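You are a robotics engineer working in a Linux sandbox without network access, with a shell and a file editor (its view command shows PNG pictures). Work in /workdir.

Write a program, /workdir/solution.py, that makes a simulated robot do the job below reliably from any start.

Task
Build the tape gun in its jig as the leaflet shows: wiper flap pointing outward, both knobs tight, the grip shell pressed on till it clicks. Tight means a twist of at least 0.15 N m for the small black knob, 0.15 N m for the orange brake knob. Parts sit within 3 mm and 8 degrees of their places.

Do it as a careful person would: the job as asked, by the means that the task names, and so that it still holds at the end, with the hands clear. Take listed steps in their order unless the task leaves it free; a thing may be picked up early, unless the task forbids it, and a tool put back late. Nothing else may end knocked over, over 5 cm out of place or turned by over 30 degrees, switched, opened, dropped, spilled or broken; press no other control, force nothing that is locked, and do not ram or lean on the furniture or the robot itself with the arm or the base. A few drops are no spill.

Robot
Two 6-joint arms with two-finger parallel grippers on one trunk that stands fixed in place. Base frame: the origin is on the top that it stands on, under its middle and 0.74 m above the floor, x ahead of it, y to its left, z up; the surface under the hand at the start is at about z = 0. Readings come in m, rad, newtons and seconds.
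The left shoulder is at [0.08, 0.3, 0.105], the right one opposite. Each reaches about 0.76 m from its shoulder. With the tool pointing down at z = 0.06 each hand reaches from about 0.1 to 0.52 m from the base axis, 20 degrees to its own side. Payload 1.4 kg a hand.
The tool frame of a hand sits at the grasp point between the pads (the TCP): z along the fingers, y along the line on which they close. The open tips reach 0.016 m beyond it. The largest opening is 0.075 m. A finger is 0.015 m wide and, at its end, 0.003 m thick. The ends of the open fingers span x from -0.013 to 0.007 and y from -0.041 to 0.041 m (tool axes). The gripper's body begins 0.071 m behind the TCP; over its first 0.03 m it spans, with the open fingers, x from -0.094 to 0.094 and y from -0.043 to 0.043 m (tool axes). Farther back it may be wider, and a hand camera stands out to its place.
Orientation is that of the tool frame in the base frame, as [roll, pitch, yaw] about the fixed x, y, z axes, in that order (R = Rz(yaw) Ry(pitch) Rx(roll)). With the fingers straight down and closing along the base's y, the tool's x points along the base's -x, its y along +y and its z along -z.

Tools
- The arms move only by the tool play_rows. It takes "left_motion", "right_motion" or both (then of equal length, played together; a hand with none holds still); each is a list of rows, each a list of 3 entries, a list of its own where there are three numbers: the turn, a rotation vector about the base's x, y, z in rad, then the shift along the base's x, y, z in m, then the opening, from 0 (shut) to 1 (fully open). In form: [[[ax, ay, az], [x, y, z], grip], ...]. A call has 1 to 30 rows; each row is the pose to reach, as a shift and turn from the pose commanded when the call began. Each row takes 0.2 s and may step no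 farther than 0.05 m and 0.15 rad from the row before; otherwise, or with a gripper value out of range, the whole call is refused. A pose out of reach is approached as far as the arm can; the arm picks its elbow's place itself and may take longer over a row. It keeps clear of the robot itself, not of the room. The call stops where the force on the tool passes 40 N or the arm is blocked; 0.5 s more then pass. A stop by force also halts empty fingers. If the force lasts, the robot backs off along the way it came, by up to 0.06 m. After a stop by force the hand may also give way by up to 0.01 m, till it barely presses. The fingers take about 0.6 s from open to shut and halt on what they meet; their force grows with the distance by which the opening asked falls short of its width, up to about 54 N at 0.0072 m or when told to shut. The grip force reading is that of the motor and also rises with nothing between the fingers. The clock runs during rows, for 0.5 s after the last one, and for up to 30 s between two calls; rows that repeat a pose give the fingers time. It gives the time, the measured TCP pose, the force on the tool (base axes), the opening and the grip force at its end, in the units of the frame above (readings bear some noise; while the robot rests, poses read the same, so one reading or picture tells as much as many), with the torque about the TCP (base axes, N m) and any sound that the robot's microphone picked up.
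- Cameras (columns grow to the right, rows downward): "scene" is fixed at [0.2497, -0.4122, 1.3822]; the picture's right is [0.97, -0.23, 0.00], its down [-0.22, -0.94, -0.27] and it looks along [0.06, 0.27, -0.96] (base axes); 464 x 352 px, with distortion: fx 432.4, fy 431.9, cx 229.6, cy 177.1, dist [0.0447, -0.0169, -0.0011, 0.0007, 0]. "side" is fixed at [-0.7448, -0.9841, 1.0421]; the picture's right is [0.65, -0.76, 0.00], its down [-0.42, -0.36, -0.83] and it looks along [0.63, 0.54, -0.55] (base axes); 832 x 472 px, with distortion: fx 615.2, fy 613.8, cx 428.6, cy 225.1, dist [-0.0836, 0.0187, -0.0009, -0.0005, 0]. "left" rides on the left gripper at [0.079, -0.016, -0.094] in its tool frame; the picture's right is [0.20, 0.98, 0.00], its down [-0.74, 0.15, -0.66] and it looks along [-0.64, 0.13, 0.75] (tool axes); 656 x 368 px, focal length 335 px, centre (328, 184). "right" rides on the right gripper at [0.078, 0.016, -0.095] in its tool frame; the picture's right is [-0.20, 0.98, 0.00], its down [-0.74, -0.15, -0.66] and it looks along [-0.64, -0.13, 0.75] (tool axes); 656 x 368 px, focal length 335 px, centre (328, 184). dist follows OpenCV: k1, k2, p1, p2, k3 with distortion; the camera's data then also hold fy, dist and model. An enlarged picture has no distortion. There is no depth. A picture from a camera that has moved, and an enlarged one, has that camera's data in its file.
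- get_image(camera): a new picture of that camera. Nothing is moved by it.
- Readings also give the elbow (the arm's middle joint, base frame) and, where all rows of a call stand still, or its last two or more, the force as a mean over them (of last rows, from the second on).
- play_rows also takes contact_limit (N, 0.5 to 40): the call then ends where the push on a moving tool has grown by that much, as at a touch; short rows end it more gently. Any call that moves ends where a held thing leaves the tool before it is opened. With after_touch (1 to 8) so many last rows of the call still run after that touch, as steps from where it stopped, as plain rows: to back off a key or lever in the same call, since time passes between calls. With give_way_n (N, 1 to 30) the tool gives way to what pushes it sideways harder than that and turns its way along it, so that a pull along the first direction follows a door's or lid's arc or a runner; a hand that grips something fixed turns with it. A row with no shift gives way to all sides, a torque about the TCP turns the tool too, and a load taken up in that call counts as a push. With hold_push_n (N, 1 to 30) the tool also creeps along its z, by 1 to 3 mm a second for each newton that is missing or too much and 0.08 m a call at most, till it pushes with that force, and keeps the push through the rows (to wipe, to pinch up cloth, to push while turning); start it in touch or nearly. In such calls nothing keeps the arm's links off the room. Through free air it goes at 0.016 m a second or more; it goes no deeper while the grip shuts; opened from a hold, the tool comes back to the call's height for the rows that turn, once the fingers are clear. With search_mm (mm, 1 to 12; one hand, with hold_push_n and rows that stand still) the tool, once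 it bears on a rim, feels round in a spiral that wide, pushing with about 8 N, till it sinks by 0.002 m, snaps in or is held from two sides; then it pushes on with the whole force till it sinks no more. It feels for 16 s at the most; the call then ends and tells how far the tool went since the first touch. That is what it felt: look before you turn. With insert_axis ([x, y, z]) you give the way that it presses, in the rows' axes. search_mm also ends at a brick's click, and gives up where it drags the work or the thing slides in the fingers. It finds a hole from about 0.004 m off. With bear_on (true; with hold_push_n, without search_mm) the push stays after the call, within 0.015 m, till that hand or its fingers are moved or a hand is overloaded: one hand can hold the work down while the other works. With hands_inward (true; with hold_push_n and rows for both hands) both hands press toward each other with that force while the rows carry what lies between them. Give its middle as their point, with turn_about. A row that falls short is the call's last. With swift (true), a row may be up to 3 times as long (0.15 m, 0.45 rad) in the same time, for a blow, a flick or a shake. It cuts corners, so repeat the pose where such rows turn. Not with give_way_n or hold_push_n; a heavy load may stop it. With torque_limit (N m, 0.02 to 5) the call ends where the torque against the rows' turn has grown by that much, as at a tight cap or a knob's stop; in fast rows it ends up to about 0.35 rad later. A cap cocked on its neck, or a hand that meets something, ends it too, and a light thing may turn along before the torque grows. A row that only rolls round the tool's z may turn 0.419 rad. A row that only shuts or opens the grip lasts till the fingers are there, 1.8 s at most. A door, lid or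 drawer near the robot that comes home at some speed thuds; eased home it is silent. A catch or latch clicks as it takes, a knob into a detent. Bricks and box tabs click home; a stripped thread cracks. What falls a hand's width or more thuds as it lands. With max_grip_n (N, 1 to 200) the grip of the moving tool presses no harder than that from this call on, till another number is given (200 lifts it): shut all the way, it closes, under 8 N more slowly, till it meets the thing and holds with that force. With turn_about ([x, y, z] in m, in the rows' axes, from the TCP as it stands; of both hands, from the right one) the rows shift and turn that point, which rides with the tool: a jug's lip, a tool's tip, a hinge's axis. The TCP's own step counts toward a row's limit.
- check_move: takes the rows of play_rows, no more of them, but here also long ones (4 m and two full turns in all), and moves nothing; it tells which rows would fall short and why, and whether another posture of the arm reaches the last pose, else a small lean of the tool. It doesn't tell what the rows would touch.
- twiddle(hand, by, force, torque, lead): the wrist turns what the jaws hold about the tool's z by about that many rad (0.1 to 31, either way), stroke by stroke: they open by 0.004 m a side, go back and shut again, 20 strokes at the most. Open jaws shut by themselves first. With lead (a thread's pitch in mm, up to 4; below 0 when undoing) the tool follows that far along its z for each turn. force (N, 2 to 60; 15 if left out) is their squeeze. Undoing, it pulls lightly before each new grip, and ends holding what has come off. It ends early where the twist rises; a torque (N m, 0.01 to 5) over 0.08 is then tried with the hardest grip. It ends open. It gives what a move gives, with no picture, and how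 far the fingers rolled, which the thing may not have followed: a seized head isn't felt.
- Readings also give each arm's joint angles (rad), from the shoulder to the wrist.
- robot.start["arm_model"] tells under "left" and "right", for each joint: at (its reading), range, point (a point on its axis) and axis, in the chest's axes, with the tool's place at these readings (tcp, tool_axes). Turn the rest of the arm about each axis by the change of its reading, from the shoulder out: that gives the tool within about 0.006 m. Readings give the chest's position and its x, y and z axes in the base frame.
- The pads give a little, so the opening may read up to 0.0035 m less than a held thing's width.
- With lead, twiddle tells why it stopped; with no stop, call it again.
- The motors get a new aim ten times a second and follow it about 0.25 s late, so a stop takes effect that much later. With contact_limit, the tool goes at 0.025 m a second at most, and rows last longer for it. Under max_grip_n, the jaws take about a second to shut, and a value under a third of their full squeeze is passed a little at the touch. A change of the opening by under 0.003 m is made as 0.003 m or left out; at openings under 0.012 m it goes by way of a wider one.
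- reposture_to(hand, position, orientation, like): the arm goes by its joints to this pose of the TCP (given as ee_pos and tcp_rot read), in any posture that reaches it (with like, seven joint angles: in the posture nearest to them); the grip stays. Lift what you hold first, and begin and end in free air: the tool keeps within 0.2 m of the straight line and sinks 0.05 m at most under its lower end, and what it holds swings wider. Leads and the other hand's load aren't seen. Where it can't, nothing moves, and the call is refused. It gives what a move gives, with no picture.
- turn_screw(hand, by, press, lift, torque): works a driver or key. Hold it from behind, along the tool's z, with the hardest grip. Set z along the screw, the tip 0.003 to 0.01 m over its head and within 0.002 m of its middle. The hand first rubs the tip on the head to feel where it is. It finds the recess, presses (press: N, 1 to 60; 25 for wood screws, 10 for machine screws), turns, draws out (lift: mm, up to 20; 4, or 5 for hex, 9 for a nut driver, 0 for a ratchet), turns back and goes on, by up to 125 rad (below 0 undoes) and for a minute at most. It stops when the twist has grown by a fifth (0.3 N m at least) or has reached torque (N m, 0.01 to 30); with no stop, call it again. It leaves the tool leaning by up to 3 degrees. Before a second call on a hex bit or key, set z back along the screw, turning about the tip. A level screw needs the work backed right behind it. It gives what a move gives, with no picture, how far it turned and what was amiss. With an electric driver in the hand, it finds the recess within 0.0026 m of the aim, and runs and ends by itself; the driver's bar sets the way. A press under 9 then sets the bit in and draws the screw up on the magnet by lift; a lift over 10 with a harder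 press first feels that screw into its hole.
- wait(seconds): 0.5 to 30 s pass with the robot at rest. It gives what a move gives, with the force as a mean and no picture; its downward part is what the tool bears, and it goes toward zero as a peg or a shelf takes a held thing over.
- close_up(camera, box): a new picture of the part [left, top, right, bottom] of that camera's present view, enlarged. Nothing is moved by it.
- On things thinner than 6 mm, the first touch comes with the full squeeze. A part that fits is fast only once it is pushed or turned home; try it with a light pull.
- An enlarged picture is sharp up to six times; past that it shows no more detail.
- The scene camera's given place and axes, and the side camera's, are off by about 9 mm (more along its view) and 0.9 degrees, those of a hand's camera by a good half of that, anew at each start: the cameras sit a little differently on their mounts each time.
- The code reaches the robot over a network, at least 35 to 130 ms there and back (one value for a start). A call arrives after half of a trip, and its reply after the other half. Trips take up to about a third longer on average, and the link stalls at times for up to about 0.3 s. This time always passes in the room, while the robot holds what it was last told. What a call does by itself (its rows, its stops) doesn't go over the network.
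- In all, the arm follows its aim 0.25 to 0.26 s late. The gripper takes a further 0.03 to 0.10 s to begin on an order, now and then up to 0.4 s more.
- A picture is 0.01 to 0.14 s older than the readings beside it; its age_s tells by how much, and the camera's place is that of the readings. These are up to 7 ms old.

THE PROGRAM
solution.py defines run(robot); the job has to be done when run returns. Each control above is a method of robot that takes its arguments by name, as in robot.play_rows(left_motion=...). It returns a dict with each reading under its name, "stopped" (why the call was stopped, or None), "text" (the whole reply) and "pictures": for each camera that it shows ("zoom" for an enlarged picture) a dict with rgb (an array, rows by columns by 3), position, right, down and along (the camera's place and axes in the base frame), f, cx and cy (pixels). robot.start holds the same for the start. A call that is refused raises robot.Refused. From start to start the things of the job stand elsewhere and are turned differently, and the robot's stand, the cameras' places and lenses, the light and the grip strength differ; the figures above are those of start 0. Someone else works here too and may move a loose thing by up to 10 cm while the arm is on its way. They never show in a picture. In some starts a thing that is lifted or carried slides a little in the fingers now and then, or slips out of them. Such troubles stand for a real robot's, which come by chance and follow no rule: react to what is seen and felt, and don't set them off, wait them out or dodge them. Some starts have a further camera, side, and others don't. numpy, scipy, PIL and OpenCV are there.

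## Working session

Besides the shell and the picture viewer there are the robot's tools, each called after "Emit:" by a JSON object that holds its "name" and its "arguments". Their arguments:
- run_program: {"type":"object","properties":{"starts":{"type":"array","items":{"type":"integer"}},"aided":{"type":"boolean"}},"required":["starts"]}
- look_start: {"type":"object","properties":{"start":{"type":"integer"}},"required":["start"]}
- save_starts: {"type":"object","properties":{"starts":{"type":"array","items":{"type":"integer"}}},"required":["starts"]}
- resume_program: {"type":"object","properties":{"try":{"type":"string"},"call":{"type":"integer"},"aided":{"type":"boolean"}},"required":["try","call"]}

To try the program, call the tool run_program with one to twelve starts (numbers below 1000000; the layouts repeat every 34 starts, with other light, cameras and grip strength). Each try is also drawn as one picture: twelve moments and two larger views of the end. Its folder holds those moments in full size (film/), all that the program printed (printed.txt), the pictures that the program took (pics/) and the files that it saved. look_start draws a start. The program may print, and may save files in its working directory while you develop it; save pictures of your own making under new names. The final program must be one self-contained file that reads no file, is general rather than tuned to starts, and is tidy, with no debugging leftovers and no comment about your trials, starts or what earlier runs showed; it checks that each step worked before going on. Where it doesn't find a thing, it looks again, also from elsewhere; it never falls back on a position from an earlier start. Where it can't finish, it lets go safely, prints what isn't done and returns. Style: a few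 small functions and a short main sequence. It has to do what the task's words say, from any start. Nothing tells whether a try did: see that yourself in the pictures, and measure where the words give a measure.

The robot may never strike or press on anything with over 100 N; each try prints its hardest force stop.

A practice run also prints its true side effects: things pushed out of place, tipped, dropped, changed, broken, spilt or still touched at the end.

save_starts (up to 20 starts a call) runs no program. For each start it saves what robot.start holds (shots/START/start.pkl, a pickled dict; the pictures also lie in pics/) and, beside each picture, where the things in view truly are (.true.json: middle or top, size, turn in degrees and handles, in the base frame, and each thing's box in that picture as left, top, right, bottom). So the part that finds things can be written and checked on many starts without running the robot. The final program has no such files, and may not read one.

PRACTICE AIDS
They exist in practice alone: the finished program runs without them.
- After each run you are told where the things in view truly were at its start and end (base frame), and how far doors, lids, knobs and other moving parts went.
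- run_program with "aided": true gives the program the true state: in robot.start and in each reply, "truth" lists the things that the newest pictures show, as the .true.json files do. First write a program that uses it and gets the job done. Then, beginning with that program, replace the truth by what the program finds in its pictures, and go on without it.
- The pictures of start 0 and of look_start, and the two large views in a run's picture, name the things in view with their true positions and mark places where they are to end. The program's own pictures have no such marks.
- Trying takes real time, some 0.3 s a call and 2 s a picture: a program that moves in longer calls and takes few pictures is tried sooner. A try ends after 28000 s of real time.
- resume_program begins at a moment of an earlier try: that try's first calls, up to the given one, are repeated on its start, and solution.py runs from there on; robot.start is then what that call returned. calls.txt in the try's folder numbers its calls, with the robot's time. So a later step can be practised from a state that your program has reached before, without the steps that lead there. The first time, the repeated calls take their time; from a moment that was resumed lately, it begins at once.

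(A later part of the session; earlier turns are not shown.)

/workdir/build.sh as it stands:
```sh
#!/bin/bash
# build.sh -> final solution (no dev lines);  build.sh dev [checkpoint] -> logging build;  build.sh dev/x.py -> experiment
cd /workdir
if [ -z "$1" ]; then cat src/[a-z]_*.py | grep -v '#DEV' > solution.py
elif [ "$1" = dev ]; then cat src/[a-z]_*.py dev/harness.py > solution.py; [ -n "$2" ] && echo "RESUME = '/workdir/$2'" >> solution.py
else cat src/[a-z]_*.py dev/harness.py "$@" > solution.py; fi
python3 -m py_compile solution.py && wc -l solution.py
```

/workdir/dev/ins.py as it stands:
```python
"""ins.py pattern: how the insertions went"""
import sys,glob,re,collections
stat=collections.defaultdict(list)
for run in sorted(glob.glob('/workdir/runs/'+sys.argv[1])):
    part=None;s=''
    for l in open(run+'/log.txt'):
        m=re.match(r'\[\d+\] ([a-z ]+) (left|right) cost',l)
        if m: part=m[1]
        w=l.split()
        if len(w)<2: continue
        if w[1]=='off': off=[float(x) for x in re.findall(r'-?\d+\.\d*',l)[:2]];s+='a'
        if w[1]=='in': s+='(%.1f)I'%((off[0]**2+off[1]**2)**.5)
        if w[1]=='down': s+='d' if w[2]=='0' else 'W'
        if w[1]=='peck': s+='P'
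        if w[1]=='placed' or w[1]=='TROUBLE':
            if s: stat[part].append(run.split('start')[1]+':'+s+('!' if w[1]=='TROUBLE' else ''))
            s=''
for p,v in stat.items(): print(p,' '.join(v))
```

```bash
cd /workdir && for s in 150 151 155 157; do echo == $s; grep -v "fit [0-9]* jig\|off \|  in \|  down\|stroke\|checkpoint\|mount\|jig not\|fit [0-9]* held\|shut" runs/035_start$s/log.txt | sed -n '/DROP/,$p' | cut -c1-130 | awk '/no grasp/{n++} n<2' | head -70; done
```

```text
== 150
[85] DROP pressure roller [ 260.  -260.    88.6] [-0.1735 -0.9528  0.249 ]
[87] TROUBLE the pressure roller was dropped for practice
[99] found pressure roller 0.75 [ 222.1 -232.8   15. ] -0.0
[103]    lies {0: (0.88, 166), 1: (0.2, 157)}
[104]    fit 22 pressure roller share 0.88 n 170 d [0. 0. 0.] z [-999.6  -27.9  -10.8]
[104] pressure roller right cost 5.6 relay [-0.3307 -0.047  -0.9426] [-0.     -0.342  -0.9397]
[108]    fit 23 pressure roller share 0.92 n 180 d [0.6 0.8 0.3] z [-999.8  -18.5   -9.2]
[119]    put [-0.3  1.4  1.   4.6  3.2 -3. ] [1.1 0.6 2.4]
[140]    lies {0: (0.84, 202), 1: (0.17, 215)}
[141]    fit 26 pressure roller share 0.84 n 206 d [ 0. -0.  0.] z [-16.  999.8  15.1]
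[141] pressure roller left cost 4.0 relay [ 0.0025 -0.6314 -0.7755] [ 0.7544  0.133  -0.6428]
[147]    fit 27 pressure roller share 0.85 n 197 d [-4.4 -1.6 -0.2] z [  -7.6 1000.     6.3]
[159]    put [ 0.8  0.3  0.1 -2.2  3.2 -4.9] [-0.1  1.3  0.1]
[164]    travel lack 2
[177] pressure roller right cost 0.8  [ 0.2962  0.171  -0.9397] [-0.2226  0.2597 -0.9397]
[182]    fit 29 pressure roller share 0.90 n 230 d [ 5.4 -1.7 -1. ] z [-12.9  -0.2 999.9]
[211]    fit 39 pressure roller share 0.81 n 229 d [-0.6  0.7 -0.9] z [ 10.1 -12.8 999.9]
[211]    placed [ 0.9 -0.9 16.3] true [ 0. -1.  0.] yaw -47.0 tilt 0
[223] guide roller left cost 0.3  [ 0.  0. -1.] [-0.  0. -1.]
[227]    fit 40 guide roller share 0.84 n 172 d [0.3 0.8 0.9] z [  -2.2   -5.2 1000. ]
[234] DROP guide roller [360.  440.   98.8] [ 0.8768 -0.4162  0.2407]
[236] TROUBLE the guide roller was dropped for practice
[247] found guide roller 0.8 [350.5 444.    7.5] 0.0
[251]    lies {0: (0.83, 179), 1: (0.14, 145)}
[252]    fit 41 guide roller share 0.86 n 153 d [-0.5  0.3 -0.8] z [984.  173.2  41.9]
[252] guide roller left cost 6.8 relay [ 0.6669  0.0957 -0.739 ] [ 0.766  -0.     -0.6428]
[256]    fit 42 guide roller share 0.89 n 100 d [ 0.  -1.7 -0.4] z [981.6 190.9   1.8]
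[264]    stopped: out of reach
[264] TROUBLE the left arm was held up on its way
[271]    put [ 4.  -0.8  0.2  8.5 26.1 -0.3] [-0.3  0.6  0.4]
[289]    lies {0: (0.44, 122), 1: (0.87, 168)}
[290]    fit 44 guide roller share 0.87 n 172 d [-0.  -0.1  0.2] z [   0.7   -7.2 1000. ]
[290] guide roller left cost 0.3  [ 0.1722  0.0013 -0.9851] [ 0.1342 -0.1102 -0.9848]
[294]    fit 45 guide roller share 0.85 n 170 d [-0.1 -0.4  1. ] z [  -0.6   -8.5 1000. ]
[319]    fit 53 guide roller share 0.76 n 123 d [0.5 0.  0.3] z [-16.    9.8 999.8]
[319]    placed [ 0.5  0.3 18.8] true [-12.5 -20.7  25. ] yaw 150.0 tilt 180
[331] wiper left cost 1.2  [-0.  0. -1.] [-0.  0. -1.]
[335]    fit 54 wiper share 0.87 n 324 d [0.8 1.1 1.4] z [   1.1   -5.5 1000. ]
[343] DROP wiper [ 220. -220.   90.] [0.9384 0.0233 0.3447]
[345] TROUBLE the wiper was dropped for practice
[358] found wiper 0.88 [ 302.2 -147.5    7.9] -0.0
[362]    lies {0: (0.77, 371), 1: (0.18, 341)}
[363]    fit 56 wiper share 0.83 n 381 d [0.2 0.1 0.1] z [-944.9 -327.    16.3]
[363] wiper right cost 13.0 relay [ 0.5941  0.2105 -0.7764] [ 0.5693 -0.5126 -0.6428]
[367]    fit 57 wiper share 0.78 n 256 d [-0.  -2.9 -0.5] z [-948.5 -316.6    6.1]
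[379]    put [ 5.2 -0.4 -4.5  9.7 21.1  3.2] [-1.9 -2.9  4.6]
[396] wiper right cost 2.3  [-0.1162 -0.129  -0.9848] [ 0.1736  0.0018 -0.9848]
[401]    fit 59 wiper share 0.89 n 254 d [ 4.6 -1.1 -0.5] z [   6.    3. 1000.]
[432]    fit 71 wiper share 0.89 n 255 d [ 0.4 -0.2  0.5] z [   2.3   -0.3 1000. ]
[432]    placed [0.5 0.5 8.6] true [ 1. -0.  0.] yaw 0.0 tilt 0
[445] cover left cost 2.8 relay [ 0.  0. -1.] [ 0.  0. -1.]
[449]    fit 72 cover share 0.93 n 348 d [ 1.3  0.6 -0.1] z [-202.6  -25.   978.9]
[457] DROP cover [ 180.  -220.    77.9] [0.0317 0.9139 0.4046]
[459] TROUBLE the cover was dropped for practice
[474] found cover 0.94 [ 126.5 -220.5   -0. ] 1.0
[480]    lies {1: (0.73, 336), -1: (0.88, 337)}
[481]    fit 73 cover share 0.88 n 336 d [0.1 0.  0. ] z [  -8.4   -6.2 -999.9]
[485]    lies {1: (0.75, 336), -1: (0.88, 338)}
[486]    fit 74 cover share 0.89 n 341 d [ 0.1  0.1 -0. ] z [   -7.6    -5.5 -1000. ]
[486] TROUBLE no grasp takes the cover to its place
[507]    lies {1: (0.73, 340), -1: (0.87, 335)}
[508]    fit 75 cover share 0.89 n 339 d [ 0.1 -0.   0.1] z [   -7.5    -5.9 -1000. ]
[512]    lies {1: (0.73, 340), -1: (0.87, 340)}
[513]    fit 76 cover share 0.87 n 341 d [0.1 0.1 0. ] z [   -8.3    -5.1 -1000. ]
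== 151
[101] DROP pressure roller [ 260.  -140.    78.2] [-0.729  -0.6841  0.0251]
[103] TROUBLE the pressure roller was dropped for practice
[116] found pressure roller 0.87 [ 258.3 -105.3   15. ] -0.0
[121]    lies {0: (0.79, 202), 1: (0.13, 196)}
[122]    fit 23 pressure roller share 0.75 n 226 d [-0.  -0.1  0.1] z [ 444.7 -895.6   -9. ]
[122] pressure roller right cost 3.6 relay [-0.2953  0.5787 -0.7602] [ 0.133   0.7544 -0.6428]
[127]    fit 24 pressure roller share 0.81 n 228 d [ 0.8 -0.9 -1.7] z [ 438.8 -898.2   24.4]
[139]    put [ -2.7  -0.2   1.5  -1.2 -17.4  -2. ] [ 2.1  0.2 -0.1]
[156] pressure roller left cost 1.0  [-0.0868  0.1504 -0.9848] [ 0.1109  0.1336 -0.9848]
[161]    fit 26 pressure roller share 0.83 n 195 d [-0.3  2.9 -0.4] z [   1.5    3.  1000. ]
[186]    fit 34 pressure roller share 0.73 n 153 d [-0.5  0.5 -2.2] z [   7.     3.5 1000. ]
[186]    placed [ 0.7 -2.2  7.8] true [0. 1. 0.] yaw -57.0 tilt 0
[198] guide roller left cost 0.3  [ 0.1504  0.0868 -0.9848] [ 0.1508 -0.086  -0.9848]
[202]    fit 35 guide roller share 0.85 n 174 d [ 1.7  0.5 -0.4] z [   6.5   -3.5 1000. ]
[209] DROP guide roller [420.  420.   96.7] [-0.6631 -0.7183  0.2104]
[210]    heard thud
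[211] TROUBLE the guide roller was dropped for practice
[222] found guide roller 0.91 [426.1 411.4   7.5] 0.0
[226]    lies {0: (0.83, 145), 1: (0.18, 124)}
[227]    fit 36 guide roller share 0.88 n 155 d [-0.9 -1.2  2.4] z [ 965.9 -255.2  -42.8]
[227] guide roller left cost 4.4 relay [ 0.5933 -0.1401 -0.7927] [-0.6634 -0.383  -0.6428]
[231]    fit 37 guide roller share 0.84 n 116 d [-0.1  1.1 -2.9] z [ 961.1 -276.3   -2.7]
[231] guide roller left cost 6.8 relay [ 0.0043  0.0248 -0.9997] [-0. -0. -1.]
[235]    fit 38 guide roller share 0.90 n 154 d [ 0.3 -0.1  2.4] z [ 961.1 -275.9  -15.8]
[247]    put [ 0.3  1.6 -0.5  3.  -2.4 -2.5] [-0.5  0.4  2.7]
[269]    lies {0: (0.88, 148), 1: (0.11, 156)}
[270]    fit 41 guide roller share 0.86 n 152 d [-0.5 -0.5  1.1] z [-866.1  499.8   -8.6]
[270] guide roller right cost 4.6 relay [-0.5466  0.3254 -0.7716] [-0.6634  0.383  -0.6428]
[274]    fit 42 guide roller share 0.78 n 120 d [ 0.7  0.9 -0.2] z [-866.2  499.6   -4.7]
[286]    put [  4.2   1.4  -3.6 -11.2   6.3  -1.4] [-1.1 -1.4  3.8]
[303] guide roller left cost 0.6  [ 0.  0. -1.] [-0. -0. -1.]
[308]    fit 44 guide roller share 0.84 n 166 d [-0.4 -0.1 -0.5] z [   6.3   -0.7 1000. ]
[332]    fit 52 guide roller share 0.78 n 136 d [-0.1  0.2 -0.8] z [   3.8   -1.8 1000. ]
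[332]    placed [ 0.2 -0.8  4.2] true [-1.  1.  0.] yaw -132.0 tilt 0
[344] wiper left cost 7.4 relay [ 0.1089  0.3242 -0.9397] [-0.3125 -0.1391 -0.9397]
[350]    fit 53 wiper share 0.83 n 251 d [ 0.1 -1.2 -0.9] z [   4.6   -6.7 1000. ]
[362]    put [-0.2  0.1 -1.1  6.   9.7 -3.1] [ 3.  -2.7  2.9]
[379] wiper left cost 1.1  [ 0.  0. -1.] [-0. -0. -1.]
[384]    fit 55 wiper share 0.88 n 337 d [-3.3  1.  -0.5] z [   7.    -2.4 1000. ]
[392] DROP wiper [120.   20.   97.5] [-0.8981 -0.0263  0.439 ]
[394] TROUBLE the wiper was dropped for practice
[406] found wiper 0.88 [165.2 114.2   7.9] 0.0
[411]    lies {0: (0.84, 354), 1: (0.35, 204)}
[412]    fit 57 wiper share 0.85 n 362 d [0.  0.  0.1] z [ -28.9 -999.4   20.9]
[412] wiper right cost 5.2 relay [ 0.0275  0.6261 -0.7792] [ 0.7618 -0.0801 -0.6428]
[416]    fit 58 wiper share 0.72 n 257 d [ 1.1  0.9 -1. ] z [ -32.5 -999.5    4.8]
[428]    put [ 1.2 -0.2  0.5  6.5 17.5 -3. ] [ 0.3 -1.6  1. ]
[431]    stopped: out of reach
[433]    stopped: out of reach
[433]    travel lack 3
[446] wiper left cost 0.8  [ 0.  0. -1.] [-0. -0. -1.]
[451]    fit 60 wiper share 0.82 n 331 d [-0.2 -1.9  0.3] z [   6.5    5.6 1000. ]
[472]    fit 66 wiper share 0.88 n 315 d [ 0.3 -0.   0.2] z [  -1.4   -0.8 1000. ]
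[472]    placed [0.3 0.2 9.6] true [0. 0. 0.] yaw 0.0 tilt 0
[483] cover left cost 1.8  [-0. -0. -1.] [-0. -0. -1.]
[487]    fit 67 cover share 0.92 n 369 d [ 1.5 -1.1  0.9] z [  -1.    -6.6 1000. ]
[495] DROP cover [120.  -40.   99.6] [-0.0493  0.965   0.2574]
[497] TROUBLE the cover was dropped for practice
[509] found cover 0.8 [181.2 -98.2  -0. ] 1.0
[514]    lies {1: (0.77, 391), -1: (0.9, 376)}
[515]    fit 69 cover share 0.89 n 379 d [0.1 0.  0.1] z [  37.4   21.6 -999.1]
[515] cover right cost 15.7 relay [-0.3976  0.5965 -0.6972] [-0.7673  0.443  -0.4636]
[522]    fit 70 cover share 0.85 n 277 d [0.4 2.  1.5] z [  41.    29.  -998.7]
[529]    lies {1: (0.76, 399), -1: (0.9, 381)}
[530]    fit 72 cover share 0.90 n 386 d [ 0.1  0.1 -0.1] z [  39.    22.9 -999. ]
[530] TROUBLE no grasp takes the cover to its place
[549]    lies {1: (0.76, 400), -1: (0.87, 396)}
[550]    fit 74 cover share 0.87 n 390 d [ 0.1  0.1 -0. ] z [  39.1   22.9 -999. ]
[554]    lies {1: (0.76, 400), -1: (0.88, 394)}
[555]    fit 76 cover share 0.87 n 389 d [0.1 0.1 0. ] z [  38.6   23.  -999. ]
== 155
[87] DROP pressure roller [ 340.  -100.    99.7] [ 0.6558 -0.7004  0.2818]
[89] TROUBLE the pressure roller was dropped for practice
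[101] found pressure roller 0.66 [302.6  -8.5  15. ] 0.0
[106]    lies {0: (0.81, 165), 1: (0.17, 167)}
[107]    fit 23 pressure roller share 0.77 n 184 d [ 0.  -0.1 -0. ] z [ 123.7 -992.1   20.4]
[107] pressure roller left cost 5.9 relay [ 0.1064 -0.6501 -0.7524] [-0.5868 -0.4924 -0.6428]
[114]    fit 24 pressure roller share 0.73 n 138 d [ 1.7 -1.9  1.1] z [ 119.8 -992.6   18.4]
[120]    travel lack 1
[126]    put [-0.  -0.8 -0.8  5.5  8.9  0.3] [ 1.3 -0.8  2.4]
[143] pressure roller left cost 0.3  [ 0.0868 -0.1504 -0.9848] [ 0.1507 -0.0863 -0.9848]
[148]    fit 26 pressure roller share 0.85 n 221 d [-1.   0.9 -1.5] z [ -8.   19.8 999.8]
[177]    fit 36 pressure roller share 0.78 n 176 d [ 0.1 -0.2 -1.1] z [  -6.9    3.2 1000. ]
[177]    placed [ 0.2 -1.1  7.6] true [  1.2 -24.9  25. ] yaw -175.0 tilt 180
[188] guide roller left cost 0.4  [ 0.1504  0.0868 -0.9848] [ 0.1507 -0.0863 -0.9848]
[192]    fit 37 guide roller share 0.82 n 176 d [ 0.1 -0.5  0.9] z [ -4.5 -10.7 999.9]
[199] DROP guide roller [440.  400.   64.1] [-0.6776 -0.5777  0.4551]
[201] TROUBLE the guide roller was dropped for practice
[203]    stopped: out of reach
[214] found guide roller 0.88 [472.4 415.9   7.5] 0.0
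[218]    lies {0: (0.82, 151), 1: (0.14, 176)}
[219]    fit 38 guide roller share 0.85 n 150 d [-0.3 -0.5  1. ] z [-437.1  899.3  -15.4]
[219] guide roller left cost 3.4 relay [ 0.2858 -0.5888 -0.7561] [-0.262  -0.7198 -0.6428]
[223]    fit 39 guide roller share 0.85 n 186 d [1.4 2.4 0.1] z [-451.   892.5   -3.7]
[235]    put [ -1.    1.7   2.1  -9.4 -17.5   3.7] [ 0.3  0.  -0.5]
[252] guide roller left cost 0.3  [ 0.0594 -0.1632 -0.9848] [ 0.1507 -0.0863 -0.9848]
[257]    fit 41 guide roller share 0.85 n 177 d [-0.9 -0.8 -1.2] z [   3.3    0.6 1000. ]
[285]    fit 51 guide roller share 0.82 n 121 d [-0.9  0.5  0.7] z [   2.5   -2.7 1000. ]
[285]    placed [1.  0.7 3.7] true [-1.  1.  0.] yaw 177.0 tilt 0
[297] wiper left cost 1.2  [ 0. -0. -1.] [ 0. -0. -1.]
[302]    fit 52 wiper share 0.75 n 260 d [-2.3 -7.2 -1.8] z [   3.     2.2 1000. ]
[309] DROP wiper [220.  -60.   88.7] [0.9202 0.1849 0.345 ]
[311] TROUBLE the wiper was dropped for practice
[323] found wiper 0.88 [160.8  -0.4   7.9] 0.0
[328]    lies {0: (0.69, 380), 1: (0.16, 303)}
[329]    fit 54 wiper share 0.77 n 381 d [ 0.3 -1.1  1.2] z [-564.6 -825.1   21. ]
[329] wiper right cost 8.8 relay [ 0.3559  0.5158 -0.7793] [ 0.5693 -0.5126 -0.6428]
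[333]    fit 55 wiper share 0.76 n 261 d [ 1.2 -1.   0.3] z [-570.9 -821.     7.8]
[345]    put [ 1.4 -0.9 -1.  10.4 18.1 -7.9] [-0.6 -0.3  0.9]
[362] wiper left cost 1.2  [-0.1162 -0.129  -0.9848] [ 0.1736  0.0006 -0.9848]
[367]    fit 57 wiper share 0.83 n 332 d [ 0.5  1.3 -1.6] z [ 10.7   6.8 999.9]
[395]    fit 67 wiper share 0.78 n 332 d [ 1.2 -0.1 -0.2] z [  -6.8    1.  1000. ]
[395]    placed [ 1.2 -0.2  8.2] true [ 0. 25. 25.] yaw 0.0 tilt 180
[406] cover left cost 1.5  [ 0.  0. -1.] [ 0. -0. -1.]
[410]    fit 68 cover share 0.93 n 300 d [-0.8 -0.6  0.2] z [   4.3   -0.4 1000. ]
[418] DROP cover [ 180.  -240.    73.9] [0.2719 0.8575 0.4367]
[420] TROUBLE the cover was dropped for practice
[435] found cover 0.98 [ 222.4 -344.1   -0. ] 1.0
[439]    lies {1: (0.84, 389), -1: (0.71, 392)}
[440]    fit 70 cover share 0.85 n 390 d [ 0.  -0.1  0.1] z [  1.   14.6 999.9]
[440] cover right cost 4.4 relay [-0.1332  0.0996 -0.9861] [-0.     -0.1736 -0.9848]
[444]    fit 71 cover share 0.87 n 341 d [-1.2 -0.   0.6] z [  -3.4    8.8 1000. ]
[456]    put [ 0.2  0.2 -1.6  2.8 -1.9 -0.1] [0.9 1.1 2.1]
[473] cover left cost 1.0  [ 0.     -0.1736 -0.9848] [ 0.0006 -0.1736 -0.9848]
[478]    fit 73 cover share 0.90 n 276 d [-0.2  1.1 -0.2] z [  -0.3    3.1 1000. ]
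[500]    fit 81 cover share 0.84 n 315 d [-0.8  0.5 -0.1] z [-10.2   2.3 999.9]
[500]    placed [ 0.9 -0.1 10.5] true [-1.  1. -0.] yaw 0.0 tilt 0
[512] black knob left cost 0.8  [ 0.1736  0.0032 -0.9848] [ 0.1507 -0.0863 -0.9848]
[517]    fit 82 black knob share 0.78 n 202 d [-1.9 -0.5 -0.9] z [ 14.1  -5.2 999.9]
[524] DROP black knob [460.  260.   88.8] [-0.0733  0.9077  0.4132]
[526] TROUBLE the black knob was dropped for practice
[537] found black knob 0.77 [478.8 201.2   0. ] 1.0
[542]    lies {0: (0.3, 152), 1: (0.48, 198), -1: (0.54, 161)}
[543]    fit 83 black knob share 0.58 n 165 d [ 1.2  0.7 -2.3] z [ -12.    -5.6 -999.9]
[547]    lies {0: (0.29, 168), 1: (0.49, 197), -1: (0.55, 166)}
[548]    fit 84 black knob share 0.59 n 160 d [ 1.2  0.7 -2.4] z [ -12.    -9.9 -999.9]
[548] TROUBLE no grasp takes the black knob to its place
[567]    lies {0: (0.27, 182), 1: (0.48, 205), -1: (0.53, 163)}
[568]    fit 85 black knob share 0.49 n 200 d [2.8 0.7 1.8] z [-57.   14.9 998.3]
[572]    lies {0: (0.26, 164), 1: (0.42, 199), -1: (0.57, 160)}
[573]    fit 87 black knob share 0.59 n 164 d [-0.  0. -0.] z [  13.6   -7.5 -999.9]
== 157
[84] DROP pressure roller [440.  300.   88.3] [0.8661 0.3082 0.3937]
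[86] TROUBLE the pressure roller was dropped for practice
[97] found pressure roller 0.85 [390.  253.2  15. ] -0.0
[101]    lies {0: (0.78, 205), 1: (0.13, 180)}
[102]    fit 22 pressure roller share 0.79 n 209 d [-0.  -0.   0.1] z [ 860.1 -510.1    5.1]
[102] pressure roller left cost 5.3 relay [ 0.4911 -0.4399 -0.7519] [ 0.133  -0.7544 -0.6428]
[106]    fit 23 pressure roller share 0.78 n 172 d [ 0.8 -0.5  0.5] z [ 863.  -505.2  -10.2]
[118]    put [-0.9 -0.9  0.8  4.7 14.  -7.4] [ 0.8 -0.1  1.3]
[134] pressure roller left cost 0.3  [ 0.1736  0.     -0.9848] [ 0.1505 -0.0866 -0.9848]
[138]    fit 25 pressure roller share 0.88 n 221 d [ 2.2 -3.5  0.7] z [-13.3 -11.8 999.8]
[169]    fit 37 pressure roller share 0.75 n 175 d [ 0.1 -0.4 -1.5] z [  -5.6    0.8 1000. ]
[169]    placed [ 0.4 -1.5  5.7] true [-1.  0.  0.] yaw -52.0 tilt 0
[181] guide roller left cost 1.1  [ 0.342   0.     -0.9397] [ 0.3215 -0.1166 -0.9397]
[185]    fit 38 guide roller share 0.84 n 184 d [ 1.  -2.2  0.6] z [  5.3 -10.4 999.9]
[192] DROP guide roller [320.  200.   85.5] [-0.7634 -0.5244  0.3772]
[194] TROUBLE the guide roller was dropped for practice
[205] found guide roller 0.76 [380.2 242.6   7.5] 0.0
[209]    lies {0: (0.87, 151), 1: (0.1, 175)}
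[210]    fit 39 guide roller share 0.86 n 155 d [-0.3 -0.2  0.6] z [ 989.5 -144.4   -6.8]
[210] guide roller left cost 7.8 relay [ 0.6306 -0.0929 -0.7706] [ 0.7544 -0.133  -0.6428]
[214]    fit 40 guide roller share 0.81 n 115 d [ 0.1  0.7 -1.2] z [ 989.2 -146.4   -1.1]
[226]    put [ 0.2  1.  -0.1 -6.9  9.9 -1.9] [ 0.4 -0.9 -0.4]
[231]    stopped: out of reach
[244] guide roller left cost 1.1  [ 0.0594 -0.3368 -0.9397] [ 0.3215 -0.1166 -0.9397]
[249]    fit 42 guide roller share 0.86 n 183 d [-0.8 -0.2 -0.1] z [   7.1   -4.  1000. ]
[276]    fit 52 guide roller share 0.75 n 106 d [ 0.2 -0.4  0.2] z [  -9.1    3.9 1000. ]
[276]    placed [0.5 0.2 9.9] true [-1.  0.  0.] yaw -107.0 tilt 0
[288] wiper right cost 0.9  [ 0.0535  0.1652 -0.9848] [ 0.1736  0.0002 -0.9848]
[293]    fit 53 wiper share 0.89 n 362 d [ 0.3  0.2 -0. ] z [  5.6 -10.5 999.9]
[301] DROP wiper [ 260.  -320.    97.5] [-0.9697 -0.1071  0.2197]
[303] TROUBLE the wiper was dropped for practice
[315] found wiper 0.79 [ 314.4 -262.5    7.9] 0.0
[319]    lies {0: (0.86, 361), 1: (0.42, 183)}
[320]    fit 55 wiper share 0.87 n 367 d [ 0.4  0.1 -0.6] z [811.6 582.7  42.2]
[324]    lies {0: (0.88, 331), 1: (0.42, 192)}
[325]    fit 57 wiper share 0.90 n 330 d [-0.3 -0.   0.4] z [815.4 577.8  36.4]
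[325] TROUBLE no grasp takes the wiper to its place
[342]    lies {0: (0.86, 329), 1: (0.43, 191)}
[343]    fit 59 wiper share 0.90 n 341 d [ 0.2 -0.1 -0.1] z [812.  582.2  40.6]
[347]    lies {0: (0.9, 325), 1: (0.43, 189)}
[348]    fit 61 wiper share 0.91 n 322 d [-0.1 -0.   0. ] z [813.9 579.8  38.2]
```

```bash
cd /workdir && ./build.sh dev
```

```text
1921 solution.py
```

Emit:
{"name": "run_program", "arguments": {"starts": [188,177,158,160,161,162,163,164,165,166,168,169]}}

```text
start 188: the program ran to its end; ended at 1617 s after 727 calls; force stops 0; side effects: none; picture: runs/036_start188/film.png
truly, at the start (base frame, m): pressure roller middle [0.15, 0.421, 0.025], turned -91.0 degrees; guide roller middle [0.496, 0.534, 0.025], turned -80.0 degrees; tape wiper middle [0.372, 0.528, 0.025], turned -130.0 degrees; roller cover middle [0.413, 0.44, 0.02], turned -90.0 degrees; tape hub middle [0.41, 0.021, 0.026], turned -4.0 degrees; small tape roll middle [0.426, -0.178, 0.024], turned 81.0 degrees; retaining disc middle [0.129, -0.038, 0.007], turned -31.0 degrees; small black knob middle [0.2, 0.295, 0.008], turned 53.0 degrees; orange brake knob middle [0.323, 0.011, 0.008], turned 160.0 degrees; grip shell middle [0.18, 0.074, 0.008], turned -89.0 degrees; tape gun frame middle [0.344, 0.216, 0.053], turned 0.0 degrees
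truly, at the end (base frame, m): pressure roller middle [0.29, 0.255, 0.04], turned 108.0 degrees; guide roller middle [0.324, 0.242, 0.04], turned -131.0 degrees; tape wiper middle [0.271, 0.296, 0.04], turned 0.0 degrees; roller cover middle [0.305, 0.271, 0.071], turned 0.0 degrees; tape hub middle [0.385, 0.283, 0.041], turned 48.0 degrees; small tape roll middle [0.385, 0.284, 0.042], turned 170.0 degrees; retaining disc middle [0.386, 0.283, 0.073], turned 48.0 degrees; small black knob middle [0.318, 0.296, 0.083], turned 137.0 degrees; orange brake knob middle [0.385, 0.282, 0.088], turned -161.0 degrees; grip shell middle [0.38, 0.168, 0.048], turned -180.0 degrees; tape gun frame middle [0.344, 0.216, 0.053], turned 0.0 degrees
Trying anew, since the right arm was held up on its way.
The tape gun is built.

start 177: the program ran to its end; ended at 1764 s after 770 calls; force stops 0; side effects: none; picture: runs/036_start177/film.png
truly, at the start (base frame, m): pressure roller middle [0.4, 0.305, 0.025], turned 45.0 degrees; guide roller middle [0.301, 0.067, 0.025], turned -160.0 degrees; tape wiper middle [0.186, 0.155, 0.025], turned -34.0 degrees; roller cover middle [0.412, 0.14, 0.02], turned -94.0 degrees; tape hub middle [0.165, -0.44, 0.026], turned 39.0 degrees; small tape roll middle [0.49, -0.292, 0.024], turned -96.0 degrees; retaining disc middle [0.201, -0.208, 0.007], turned 12.0 degrees; small black knob middle [0.337, 0.356, 0.008], turned -98.0 degrees; orange brake knob middle [0.466, -0.107, 0.008], turned -35.0 degrees; grip shell middle [0.348, -0.282, 0.008], turned -102.0 degrees; tape gun frame middle [0.344, -0.084, 0.053], turned 0.0 degrees; tape gun leaflet middle [0.701, 0.018, 0.133], turned -90.0 degrees
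truly, at the end (base frame, m): pressure roller middle [0.29, -0.046, 0.04], turned 14.0 degrees; guide roller middle [0.324, -0.058, 0.04], turned 130.0 degrees; tape wiper middle [0.271, -0.004, 0.04], turned 0.0 degrees; roller cover middle [0.304, -0.03, 0.071], turned 0.0 degrees; tape hub middle [0.385, -0.018, 0.041], turned 4.0 degrees; small tape roll middle [0.384, -0.018, 0.042], turned -56.0 degrees; retaining disc middle [0.385, -0.018, 0.073], turned 52.0 degrees; small black knob middle [0.318, -0.004, 0.083], turned -162.0 degrees; orange brake knob middle [0.385, -0.018, 0.088], turned -43.0 degrees; grip shell middle [0.38, -0.132, 0.048], turned 0.0 degrees
Trying anew, since the fingers missed the cover.
The tape gun is built.

start 158: the program ran to its end; ended at 3439 s after 1288 calls; force stops 0; side effects: none; picture: runs/036_start158/film.png
truly, at the start (base frame, m): pressure roller middle [0.465, 0.017, 0.025], turned -95.0 degrees; guide roller middle [0.533, 0.201, 0.025], turned -154.0 degrees; tape wiper middle [0.303, 0.237, 0.025], turned -77.0 degrees; roller cover middle [0.421, 0.135, 0.02], turned -94.0 degrees; tape hub middle [0.45, -0.26, 0.026], turned -164.0 degrees; small tape roll middle [0.09, -0.12, 0.024], turned 120.0 degrees; retaining disc middle [0.545, -0.343, 0.007], turned 19.0 degrees; small black knob middle [0.393, 0.209, 0.008], turned 151.0 degrees; orange brake knob middle [0.548, -0.128, 0.008], turned -72.0 degrees; grip shell middle [0.41, -0.391, 0.008], turned 34.0 degrees; tape gun frame middle [0.344, -0.084, 0.053], turned 0.0 degrees; tape gun leaflet middle [0.702, -0.055, 0.133], turned -91.0 degrees
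truly, at the end (base frame, m): pressure roller middle [0.291, -0.046, 0.04], turned -97.0 degrees; guide roller middle [0.324, -0.057, 0.04], turned -166.0 degrees; tape wiper middle [0.271, -0.004, 0.04], turned 0.0 degrees; roller cover middle [0.305, -0.029, 0.071], turned 0.0 degrees; tape hub middle [0.385, -0.018, 0.041], turned -173.0 degrees; small tape roll middle [0.385, -0.018, 0.042], turned -176.0 degrees; retaining disc middle [0.385, -0.018, 0.073], turned 83.0 degrees; small black knob middle [0.318, -0.004, 0.083], turned 76.0 degrees; orange brake knob middle [0.385, -0.017, 0.088], turned 19.0 degrees; grip shell middle [0.38, -0.132, 0.048], turned -180.0 degrees
Trying anew, since the hub does not go on.
Trying anew, since the retaining disc does not go on.
The tape gun is built.

start 160: the program ran to its end; ended at 1642 s after 722 calls; force stops 0; side effects: none; picture: runs/036_start160/film.png
truly, at the start (base frame, m): pressure roller middle [0.405, 0.238, 0.025], turned -126.0 degrees; guide roller middle [0.545, 0.289, 0.025], turned -171.0 degrees; tape wiper middle [0.212, 0.15, 0.025], turned 149.0 degrees; roller cover middle [0.394, 0.136, 0.02], turned -95.0 degrees; tape hub middle [0.419, -0.325, 0.026], turned 81.0 degrees; small tape roll middle [0.485, -0.196, 0.024], turned 93.0 degrees; retaining disc middle [0.239, -0.274, 0.007], turned 168.0 degrees; small black knob middle [0.266, 0.245, 0.008], turned 80.0 degrees; orange brake knob middle [0.329, -0.276, 0.008], turned -11.0 degrees; grip shell middle [0.314, -0.44, 0.008], turned 106.0 degrees; tape gun frame middle [0.344, -0.084, 0.053], turned 0.0 degrees; tape gun leaflet middle [0.649, 0.043, 0.133], turned -90.0 degrees
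truly, at the end (base frame, m): pressure roller middle [0.291, -0.046, 0.04], turned -145.0 degrees; guide roller middle [0.325, -0.058, 0.04], turned 118.0 degrees; tape wiper middle [0.27, -0.004, 0.04], turned 0.0 degrees; roller cover middle [0.305, -0.03, 0.071], turned 0.0 degrees; tape hub middle [0.385, -0.018, 0.041], turned 88.0 degrees; small tape roll middle [0.384, -0.019, 0.042], turned 114.0 degrees; retaining disc middle [0.385, -0.018, 0.073], turned 90.0 degrees; small black knob middle [0.318, -0.004, 0.083], turned 15.0 degrees; orange brake knob middle [0.385, -0.018, 0.088], turned 19.0 degrees; grip shell middle [0.38, -0.132, 0.048], turned -180.0 degrees
Trying anew, since the grip shell is not where it was.
The tape gun is built.

start 161: the program ran to its end; ended at 1501 s after 659 calls; force stops 0; side effects: none; picture: runs/036_start161/film.png
truly, at the start (base frame, m): pressure roller middle [0.183, 0.077, 0.025], turned 19.0 degrees; guide roller middle [0.253, 0.013, 0.025], turned -28.0 degrees; tape wiper middle [0.198, 0.016, 0.025], turned -11.0 degrees; roller cover middle [0.332, 0.095, 0.019], turned -91.0 degrees; tape hub middle [0.471, -0.066, 0.026], turned 92.0 degrees; small tape roll middle [0.44, -0.252, 0.024], turned 12.0 degrees; retaining disc middle [0.127, -0.1, 0.007], turned -139.0 degrees; small black knob middle [0.453, -0.001, 0.008], turned -121.0 degrees; orange brake knob middle [0.223, -0.344, 0.008], turned 24.0 degrees; grip shell middle [0.491, -0.394, 0.008], turned -161.0 degrees; tape gun frame middle [0.294, -0.134, 0.053], turned 0.0 degrees; tape gun leaflet middle [0.628, 0.015, 0.133], turned -88.0 degrees
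truly, at the end (base frame, m): pressure roller middle [0.239, -0.096, 0.04], turned -43.0 degrees; guide roller middle [0.273, -0.108, 0.04], turned -67.0 degrees; tape wiper middle [0.22, -0.054, 0.04], turned -1.0 degrees; roller cover middle [0.253, -0.08, 0.071], turned 1.0 degrees; tape hub middle [0.334, -0.068, 0.041], turned 73.0 degrees; small tape roll middle [0.333, -0.069, 0.042], turned 42.0 degrees; retaining disc middle [0.334, -0.068, 0.073], turned -79.0 degrees; small black knob middle [0.268, -0.054, 0.083], turned -103.0 degrees; orange brake knob middle [0.335, -0.068, 0.088], turned 139.0 degrees; grip shell middle [0.33, -0.182, 0.048], turned 0.0 degrees
The tape gun is built.

start 162: the program ran to its end; ended at 1748 s after 727 calls; force stops 0; side effects: none; picture: runs/036_start162/film.png
truly, at the start (base frame, m): pressure roller middle [0.471, 0.122, 0.025], turned -128.0 degrees; guide roller middle [0.282, 0.309, 0.025], turned 92.0 degrees; tape wiper middle [0.232, 0.154, 0.025], turned -164.0 degrees; roller cover middle [0.421, 0.238, 0.02], turned -89.0 degrees; tape hub middle [0.497, -0.126, 0.026], turned 146.0 degrees; small tape roll middle [0.272, -0.16, 0.024], turned 19.0 degrees; retaining disc middle [0.43, -0.273, 0.007], turned -161.0 degrees; small black knob middle [0.281, 0.361, 0.008], turned -121.0 degrees; orange brake knob middle [0.207, 0.094, 0.008], turned 99.0 degrees; grip shell middle [0.189, -0.254, 0.008], turned 176.0 degrees; tape gun frame middle [0.344, 0.016, 0.053], turned 0.0 degrees; tape gun leaflet middle [0.659, 0.062, 0.133], turned -87.0 degrees
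truly, at the end (base frame, m): pressure roller middle [0.29, 0.054, 0.04], turned -140.0 degrees; guide roller middle [0.324, 0.042, 0.04], turned 84.0 degrees; tape wiper middle [0.27, 0.096, 0.04], turned 0.0 degrees; roller cover middle [0.304, 0.07, 0.071], turned 0.0 degrees; tape hub middle [0.385, 0.083, 0.041], turned -156.0 degrees; small tape roll middle [0.384, 0.082, 0.042], turned 82.0 degrees; retaining disc middle [0.385, 0.083, 0.073], turned -109.0 degrees; small black knob middle [0.318, 0.096, 0.083], turned -103.0 degrees; orange brake knob middle [0.385, 0.083, 0.088], turned 78.0 degrees; grip shell middle [0.38, -0.031, 0.048], turned -180.0 degrees
Trying anew, since the tape roll slipped out of the fingers.
The tape gun is built.

start 163: the program ran to its end; ended at 1664 s after 707 calls; force stops 0; side effects: none; picture: runs/036_start163/film.png
truly, at the start (base frame, m): pressure roller middle [0.379, 0.427, 0.025], turned 137.0 degrees; guide roller middle [0.393, 0.253, 0.025], turned 51.0 degrees; tape wiper middle [0.166, 0.094, 0.025], turned 136.0 degrees; roller cover middle [0.415, 0.333, 0.02], turned -91.0 degrees; tape hub middle [0.215, -0.087, 0.026], turned 156.0 degrees; small tape roll middle [0.344, -0.257, 0.024], turned 100.0 degrees; retaining disc middle [0.427, -0.031, 0.007], turned -79.0 degrees; small black knob middle [0.455, 0.413, 0.008], turned 86.0 degrees; orange brake knob middle [0.339, -0.176, 0.008], turned -30.0 degrees; grip shell middle [0.569, -0.144, 0.008], turned 50.0 degrees; tape gun frame middle [0.344, 0.116, 0.053], turned 0.0 degrees; tape gun leaflet middle [0.623, 0.24, 0.133], turned -78.0 degrees
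truly, at the end (base frame, m): pressure roller middle [0.289, 0.154, 0.04], turned 86.0 degrees; guide roller middle [0.323, 0.141, 0.04], turned -52.0 degrees; tape wiper middle [0.27, 0.196, 0.04], turned 0.0 degrees; roller cover middle [0.303, 0.17, 0.071], turned 0.0 degrees; small tape roll middle [0.384, 0.182, 0.042], turned 69.0 degrees; retaining disc middle [0.385, 0.181, 0.073], turned -20.0 degrees; small black knob middle [0.318, 0.196, 0.083], turned 17.0 degrees; orange brake knob middle [0.385, 0.182, 0.088], turned -41.0 degrees; grip shell middle [0.38, 0.068, 0.048], turned -180.0 degrees
The tape gun is built.

start 164: the program ran to its end; ended at 1594 s after 698 calls; force stops 0; side effects: none; picture: runs/036_start164/film.png
truly, at the start (base frame, m): pressure roller middle [0.31, 0.221, 0.025], turned -116.0 degrees; guide roller middle [0.411, 0.369, 0.025], turned 124.0 degrees; tape wiper middle [0.483, 0.029, 0.025], turned 127.0 degrees; roller cover middle [0.413, 0.14, 0.02], turned -90.0 degrees; tape hub middle [0.351, -0.244, 0.026], turned 66.0 degrees; small tape roll middle [0.41, -0.407, 0.024], turned 24.0 degrees; retaining disc middle [0.177, -0.029, 0.007], turned 127.0 degrees; small black knob middle [0.204, 0.04, 0.008], turned 24.0 degrees; orange brake knob middle [0.128, -0.214, 0.008], turned 7.0 degrees; grip shell middle [0.513, -0.18, 0.008], turned 51.0 degrees; tape gun frame middle [0.344, -0.084, 0.053], turned 0.0 degrees; tape gun leaflet middle [0.711, -0.067, 0.133], turned -88.0 degrees
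truly, at the end (base frame, m): pressure roller middle [0.29, -0.046, 0.04], turned -125.0 degrees; guide roller middle [0.324, -0.059, 0.04], turned 91.0 degrees; tape wiper middle [0.271, -0.004, 0.04], turned 0.0 degrees; roller cover middle [0.304, -0.03, 0.071], turned 1.0 degrees; tape hub middle [0.385, -0.018, 0.041], turned 100.0 degrees; small tape roll middle [0.384, -0.018, 0.042], turned 75.0 degrees; retaining disc middle [0.385, -0.018, 0.073], turned 98.0 degrees; small black knob middle [0.318, -0.004, 0.083], turned -45.0 degrees; orange brake knob middle [0.385, -0.018, 0.088], turned 139.0 degrees; grip shell middle [0.38, -0.132, 0.048], turned -180.0 degrees
The tape gun is built.

start 165: the program ran to its end; ended at 1630 s after 729 calls; force stops 0; side effects: none; picture: runs/036_start165/film.png
truly, at the start (base frame, m): pressure roller middle [0.506, 0.24, 0.025], turned -111.0 degrees; guide roller middle [0.482, 0.167, 0.025], turned -125.0 degrees; tape wiper middle [0.218, 0.136, 0.025], turned -173.0 degrees; roller cover middle [0.413, 0.24, 0.02], turned -90.0 degrees; tape hub middle [0.147, 0.064, 0.026], turned 64.0 degrees; small tape roll middle [0.482, -0.099, 0.024], turned 121.0 degrees; retaining disc middle [0.365, -0.145, 0.007], turned -174.0 degrees; small black knob middle [0.401, 0.469, 0.008], turned -151.0 degrees; orange brake knob middle [0.627, -0.192, 0.008], turned -28.0 degrees; grip shell middle [0.325, -0.247, 0.008], turned 88.0 degrees; tape gun frame middle [0.344, 0.016, 0.053], turned 0.0 degrees; tape gun leaflet middle [0.687, 0.123, 0.133], turned -85.0 degrees
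truly, at the end (base frame, m): pressure roller middle [0.29, 0.053, 0.04], turned -133.0 degrees; guide roller middle [0.325, 0.042, 0.04], turned -139.0 degrees; tape wiper middle [0.271, 0.096, 0.04], turned 0.0 degrees; roller cover middle [0.304, 0.07, 0.071], turned 0.0 degrees; tape hub middle [0.385, 0.082, 0.041], turned 129.0 degrees; small tape roll middle [0.386, 0.081, 0.042], turned -170.0 degrees; retaining disc middle [0.385, 0.081, 0.073], turned -144.0 degrees; small black knob middle [0.318, 0.096, 0.083], turned 137.0 degrees; orange brake knob middle [0.385, 0.082, 0.088], turned -41.0 degrees; grip shell middle [0.38, -0.032, 0.048], turned -180.0 degrees
The tape gun is built.

start 166: the program ran to its end; ended at 1547 s after 669 calls; force stops 0; side effects: none; picture: runs/036_start166/film.png
truly, at the start (base frame, m): pressure roller middle [0.355, 0.612, 0.025], turned -64.0 degrees; guide roller middle [0.287, 0.504, 0.025], turned 25.0 degrees; tape wiper middle [0.178, 0.451, 0.025], turned 123.0 degrees; roller cover middle [0.407, 0.434, 0.02], turned -88.0 degrees; tape hub middle [0.132, -0.06, 0.026], turned -22.0 degrees; small tape roll middle [0.428, -0.036, 0.024], turned -5.0 degrees; retaining disc middle [0.366, -0.13, 0.007], turned -81.0 degrees; small black knob middle [0.476, 0.284, 0.008], turned 159.0 degrees; orange brake knob middle [0.458, 0.034, 0.008], turned -64.0 degrees; grip shell middle [0.145, 0.132, 0.008], turned -93.0 degrees; tape gun frame middle [0.344, 0.216, 0.053], turned 0.0 degrees; tape gun leaflet middle [0.676, 0.296, 0.133], turned -83.0 degrees
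truly, at the end (base frame, m): pressure roller middle [0.29, 0.254, 0.04], turned -132.0 degrees; guide roller middle [0.325, 0.242, 0.04], turned -28.0 degrees; tape wiper middle [0.271, 0.296, 0.04], turned 0.0 degrees; roller cover middle [0.305, 0.269, 0.071], turned 0.0 degrees; tape hub middle [0.385, 0.281, 0.041], turned 49.0 degrees; small tape roll middle [0.385, 0.281, 0.042], turned 26.0 degrees; retaining disc middle [0.385, 0.282, 0.073], turned -31.0 degrees; small black knob middle [0.318, 0.296, 0.083], turned 75.0 degrees; orange brake knob middle [0.385, 0.282, 0.088], turned -101.0 degrees; grip shell middle [0.38, 0.168, 0.048], turned 0.0 degrees; tape gun frame middle [0.344, 0.216, 0.053], turned 0.0 degrees
Trying anew, since the grip shell is not where it was.
The tape gun is built.

start 168: the program ran to its end; ended at 1566 s after 653 calls; force stops 0; side effects: none; picture: runs/036_start168/film.png
truly, at the start (base frame, m): pressure roller middle [0.405, 0.133, 0.025], turned -53.0 degrees; guide roller middle [0.408, -0.065, 0.025], turned -19.0 degrees; tape wiper middle [0.107, 0.116, 0.025], turned 7.0 degrees; roller cover middle [0.312, 0.134, 0.02], turned -93.0 degrees; tape hub middle [0.034, -0.154, 0.026], turned -161.0 degrees; small tape roll middle [0.395, -0.252, 0.024], turned 45.0 degrees; retaining disc middle [0.281, -0.243, 0.007], turned -106.0 degrees; small black knob middle [0.392, -0.113, 0.008], turned -49.0 degrees; orange brake knob middle [0.332, 0.06, 0.008], turned -163.0 degrees; grip shell middle [0.351, -0.435, 0.008], turned -20.0 degrees; tape gun leaflet middle [0.581, -0.14, 0.133], turned -83.0 degrees; tape gun frame middle [0.244, -0.084, 0.053], turned 0.0 degrees
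truly, at the end (base frame, m): pressure roller middle [0.189, -0.046, 0.04], turned -61.0 degrees; guide roller middle [0.224, -0.058, 0.04], turned -65.0 degrees; tape wiper middle [0.17, -0.004, 0.04], turned 0.0 degrees; roller cover middle [0.204, -0.03, 0.071], turned 0.0 degrees; tape hub middle [0.284, -0.018, 0.041], turned -92.0 degrees; small tape roll middle [0.283, -0.017, 0.042], turned 86.0 degrees; retaining disc middle [0.285, -0.018, 0.073], turned 52.0 degrees; small black knob middle [0.218, -0.004, 0.083], turned 17.0 degrees; orange brake knob middle [0.285, -0.018, 0.088], turned -102.0 degrees; grip shell middle [0.28, -0.132, 0.048], turned 180.0 degrees
The tape gun is built.

start 169: the program ran to its end; ended at 1467 s after 665 calls; force stops 0; side effects: none; picture: runs/036_start169/film.png
truly, at the start (base frame, m): pressure roller middle [0.167, 0.046, 0.025], turned -163.0 degrees; guide roller middle [0.511, -0.099, 0.025], turned 111.0 degrees; tape wiper middle [0.39, 0.036, 0.025], turned 153.0 degrees; roller cover middle [0.386, -0.054, 0.02], turned -87.0 degrees; tape hub middle [0.349, -0.432, 0.026], turned 76.0 degrees; small tape roll middle [0.597, -0.465, 0.024], turned 140.0 degrees; retaining disc middle [0.343, -0.522, 0.007], turned -63.0 degrees; small black knob middle [0.458, -0.205, 0.008], turned 119.0 degrees; orange brake knob middle [0.459, -0.422, 0.008], turned 110.0 degrees; grip shell middle [0.498, -0.288, 0.008], turned -9.0 degrees; tape gun frame middle [0.344, -0.284, 0.053], turned 0.0 degrees
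truly, at the end (base frame, m): pressure roller middle [0.29, -0.246, 0.04], turned 108.0 degrees; guide roller middle [0.324, -0.258, 0.04], turned 63.0 degrees; tape wiper middle [0.271, -0.204, 0.04], turned 0.0 degrees; roller cover middle [0.304, -0.229, 0.071], turned 0.0 degrees; tape hub middle [0.385, -0.218, 0.041], turned 135.0 degrees; small tape roll middle [0.385, -0.219, 0.042], turned 134.0 degrees; retaining disc middle [0.385, -0.218, 0.073], turned -12.0 degrees; small black knob middle [0.318, -0.204, 0.083], turned 135.0 degrees; orange brake knob middle [0.385, -0.218, 0.088], turned 138.0 degrees; grip shell middle [0.38, -0.332, 0.048], turned 0.0 degrees; tape gun frame middle [0.344, -0.284, 0.053], turned 0.0 degrees
Trying anew, since the black knob is not where it was.
The tape gun is built.
```

```bash
cd /workdir; cat dev/lg.sh; grep -n "TROUBLE\|checkpoint done" runs/036_start158/log.txt | cut -c1-120; python3 dev/ins.py '036_*' | cut -c1-220
```

```text
#!/bin/bash
# lg.sh run from to
awk -v a=$2 -v b=$3 '{n=substr($1,2)+0; if (n>=a && n<=b) print}' /workdir/runs/$1/log.txt | grep -v "checkpoint" | sed 's/  */ /g; s/\[ /[/g; s/; the commanded pose is now the measured one//' | cut -c1-${4:-170}
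57:[103] checkpoint done pressure roller real 314
78:[144] checkpoint done guide roller real 432
122:[208] checkpoint done wiper real 655
204:[315] checkpoint done cover real 1014
241:[434] checkpoint done black knob real 1434
359:[577] TROUBLE the hub does not go on
450:[699] checkpoint done hub real 2639
472:[741] checkpoint done tape roll real 2753
590:[885] TROUBLE the retaining disc does not go on
680:[1005] checkpoint done retaining disc real 3890
788:[1221] checkpoint done orange knob real 4856
818:[1284] checkpoint done grip shell real 5132
pressure roller 158:aaa(0.2)Idddd 160:aaaa(0.8)Idddd 161:aaa(0.9)Idddd 162:aa(0.3)Idddd 163:aaaa(0.7)IdWddd 164:aaaaa(0.3)Idddd 165:aa(0.6)Idddd 166:aaaaa(0.4)Idddd 168:aaa(0.7)Idddd 169:aa(0.2)IdWddd 177:aaa(0.8)Idddd 1
guide roller 158:aaa(0.2)Iddd 160:aaaa(1.0)Idddd 161:aaa(0.6)Iddd 162:aaaaa(1.8)Idddd 163:aaaa(1.0)Iddd 164:aaaa(0.9)Idddd 165:aa(0.5)Idddd 166:aaaa(0.8)Idddd 168:aa(0.5)Idddd 169:aa(0.5)Idddd 177:aaa(0.3)Iddd 188:aa(0.4
wiper 158:aa(0.6)IdWWaaa(0.9)IdWWaaa(0.8)Iddd 160:aaaa(0.8)Iddd 161:aaa(0.9)Iddd 162:aaaa(0.5)Iddd 163:aaa(0.8)Iddd 164:aaaaa(1.6)Iddd 165:aaa(0.4)Iddd 166:aa(0.6)Iddd 168:aaa(0.2)IdWWaa(0.4)Iddd 169:aaa(0.8)Iddd 177:aaa
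cover 158:aaaaa(2.9)IdWWaaaaa(3.4)IdWWaaaaa(4.0)IdWWaaaaa(3.7)Id 160:aaa(0.8)Id 161:aaaaa(1.0)Id 162:aa(0.4)Id 163:aaaaa(0.8)Id 164:aaa(0.9)Id 165:aaaa(0.3)Id 166:aaaa(0.9)Id 168:aaaa(1.0)Id 169:aaaaa(1.8)Id 177:aa(0.1)I
black knob 158:aaa(0.7)I 160:aaaaa(2.4)I 161:aaa(0.8)I 162:aaaaa(0.2)I 163:aaaaa(0.4)I 164:aaa(0.6)I 165:aaaa(1.1)I 166:aaa(0.8)I 168:aaaa(1.0)I 169:aaaaa(1.8)I 177:aaaaa(0.9)I 188:aaa(0.2)I
hub 158:aaaaa(4.6)IdWWaaaaa(4.1)IdWWaaaaa(4.6)IdWWaaaaa(4.2)IdWWaaaaa(4.7)IdWWaaaaa(4.1)IdWW! 158:aaaaa(5.1)IdWWaaaaa(3.9)IdWWaaaaa(4.9)IdWWaaaaa(4.5)Iddddd 160:aaaaa(1.5)Iddddd 161:aaaaa(1.0)Iddddd 162:aa(0.3)Iddddd 163
tape roll 158:aaa(0.3)Idddd 160:aaa(0.6)Idddd 161:aaaa(1.1)Iddddd 162:aa(0.6)Idddd 163:aaaaa(0.6)Idddd 164:aaaa(0.7)Idddd 165:aaaa(0.9)Iddddd 166:aaaa(0.5)Iddddd 168:aa(0.1)Idddd 169:aaa(0.7)Idddd 177:aaaaa(1.3)Iddddd 18
retaining disc 158:aaaaa(3.0)IdWWaaaaa(3.6)IdWWaaaaa(3.6)IdWWaaaaa(2.9)IdWWaaaaa(3.7)IdWWaaaaa(3.0)IdWW! 158:aaaaa(2.8)IdWWaaaaa(3.3)IdWWaaaaa(2.4)IdWWaaaaa(2.8)IdWdd 160:aaaa(0.5)Idd 161:aaa(0.6)Id 162:aaa(0.2)Id 163:aa
orange knob 158:aaaaa(3.7)IdWWaaaaa(3.5)IdWWaaaaa(4.0)IdWWaaaaa(2.1)I 160:aaaa(1.0)I 161:aa(0.5)I 162:aaaaa(1.1)I 163:aaa(0.5)I 164:aa(0.7)I 165:aaaaa(0.6)I 166:aa(0.6)I 168:aa(0.5)I 169:aaa(0.4)I 177:aa(0.6)I 188:aaaaa(
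grip shell 158:aaaaa(2.0)IdWW 160:aaaa(0.6)I 161:aaa(0.8)I 162:aaaaa(0.9)I 163:aaaaa(0.5)I 164:aa(0.4)I 165:aa(0.5)I 166:aaaaa(0.5)I 168:aaaaa(0.6)I 169:aaaaa(1.2)I 177:aa(0.4)I 188:aa(0.4)I
```

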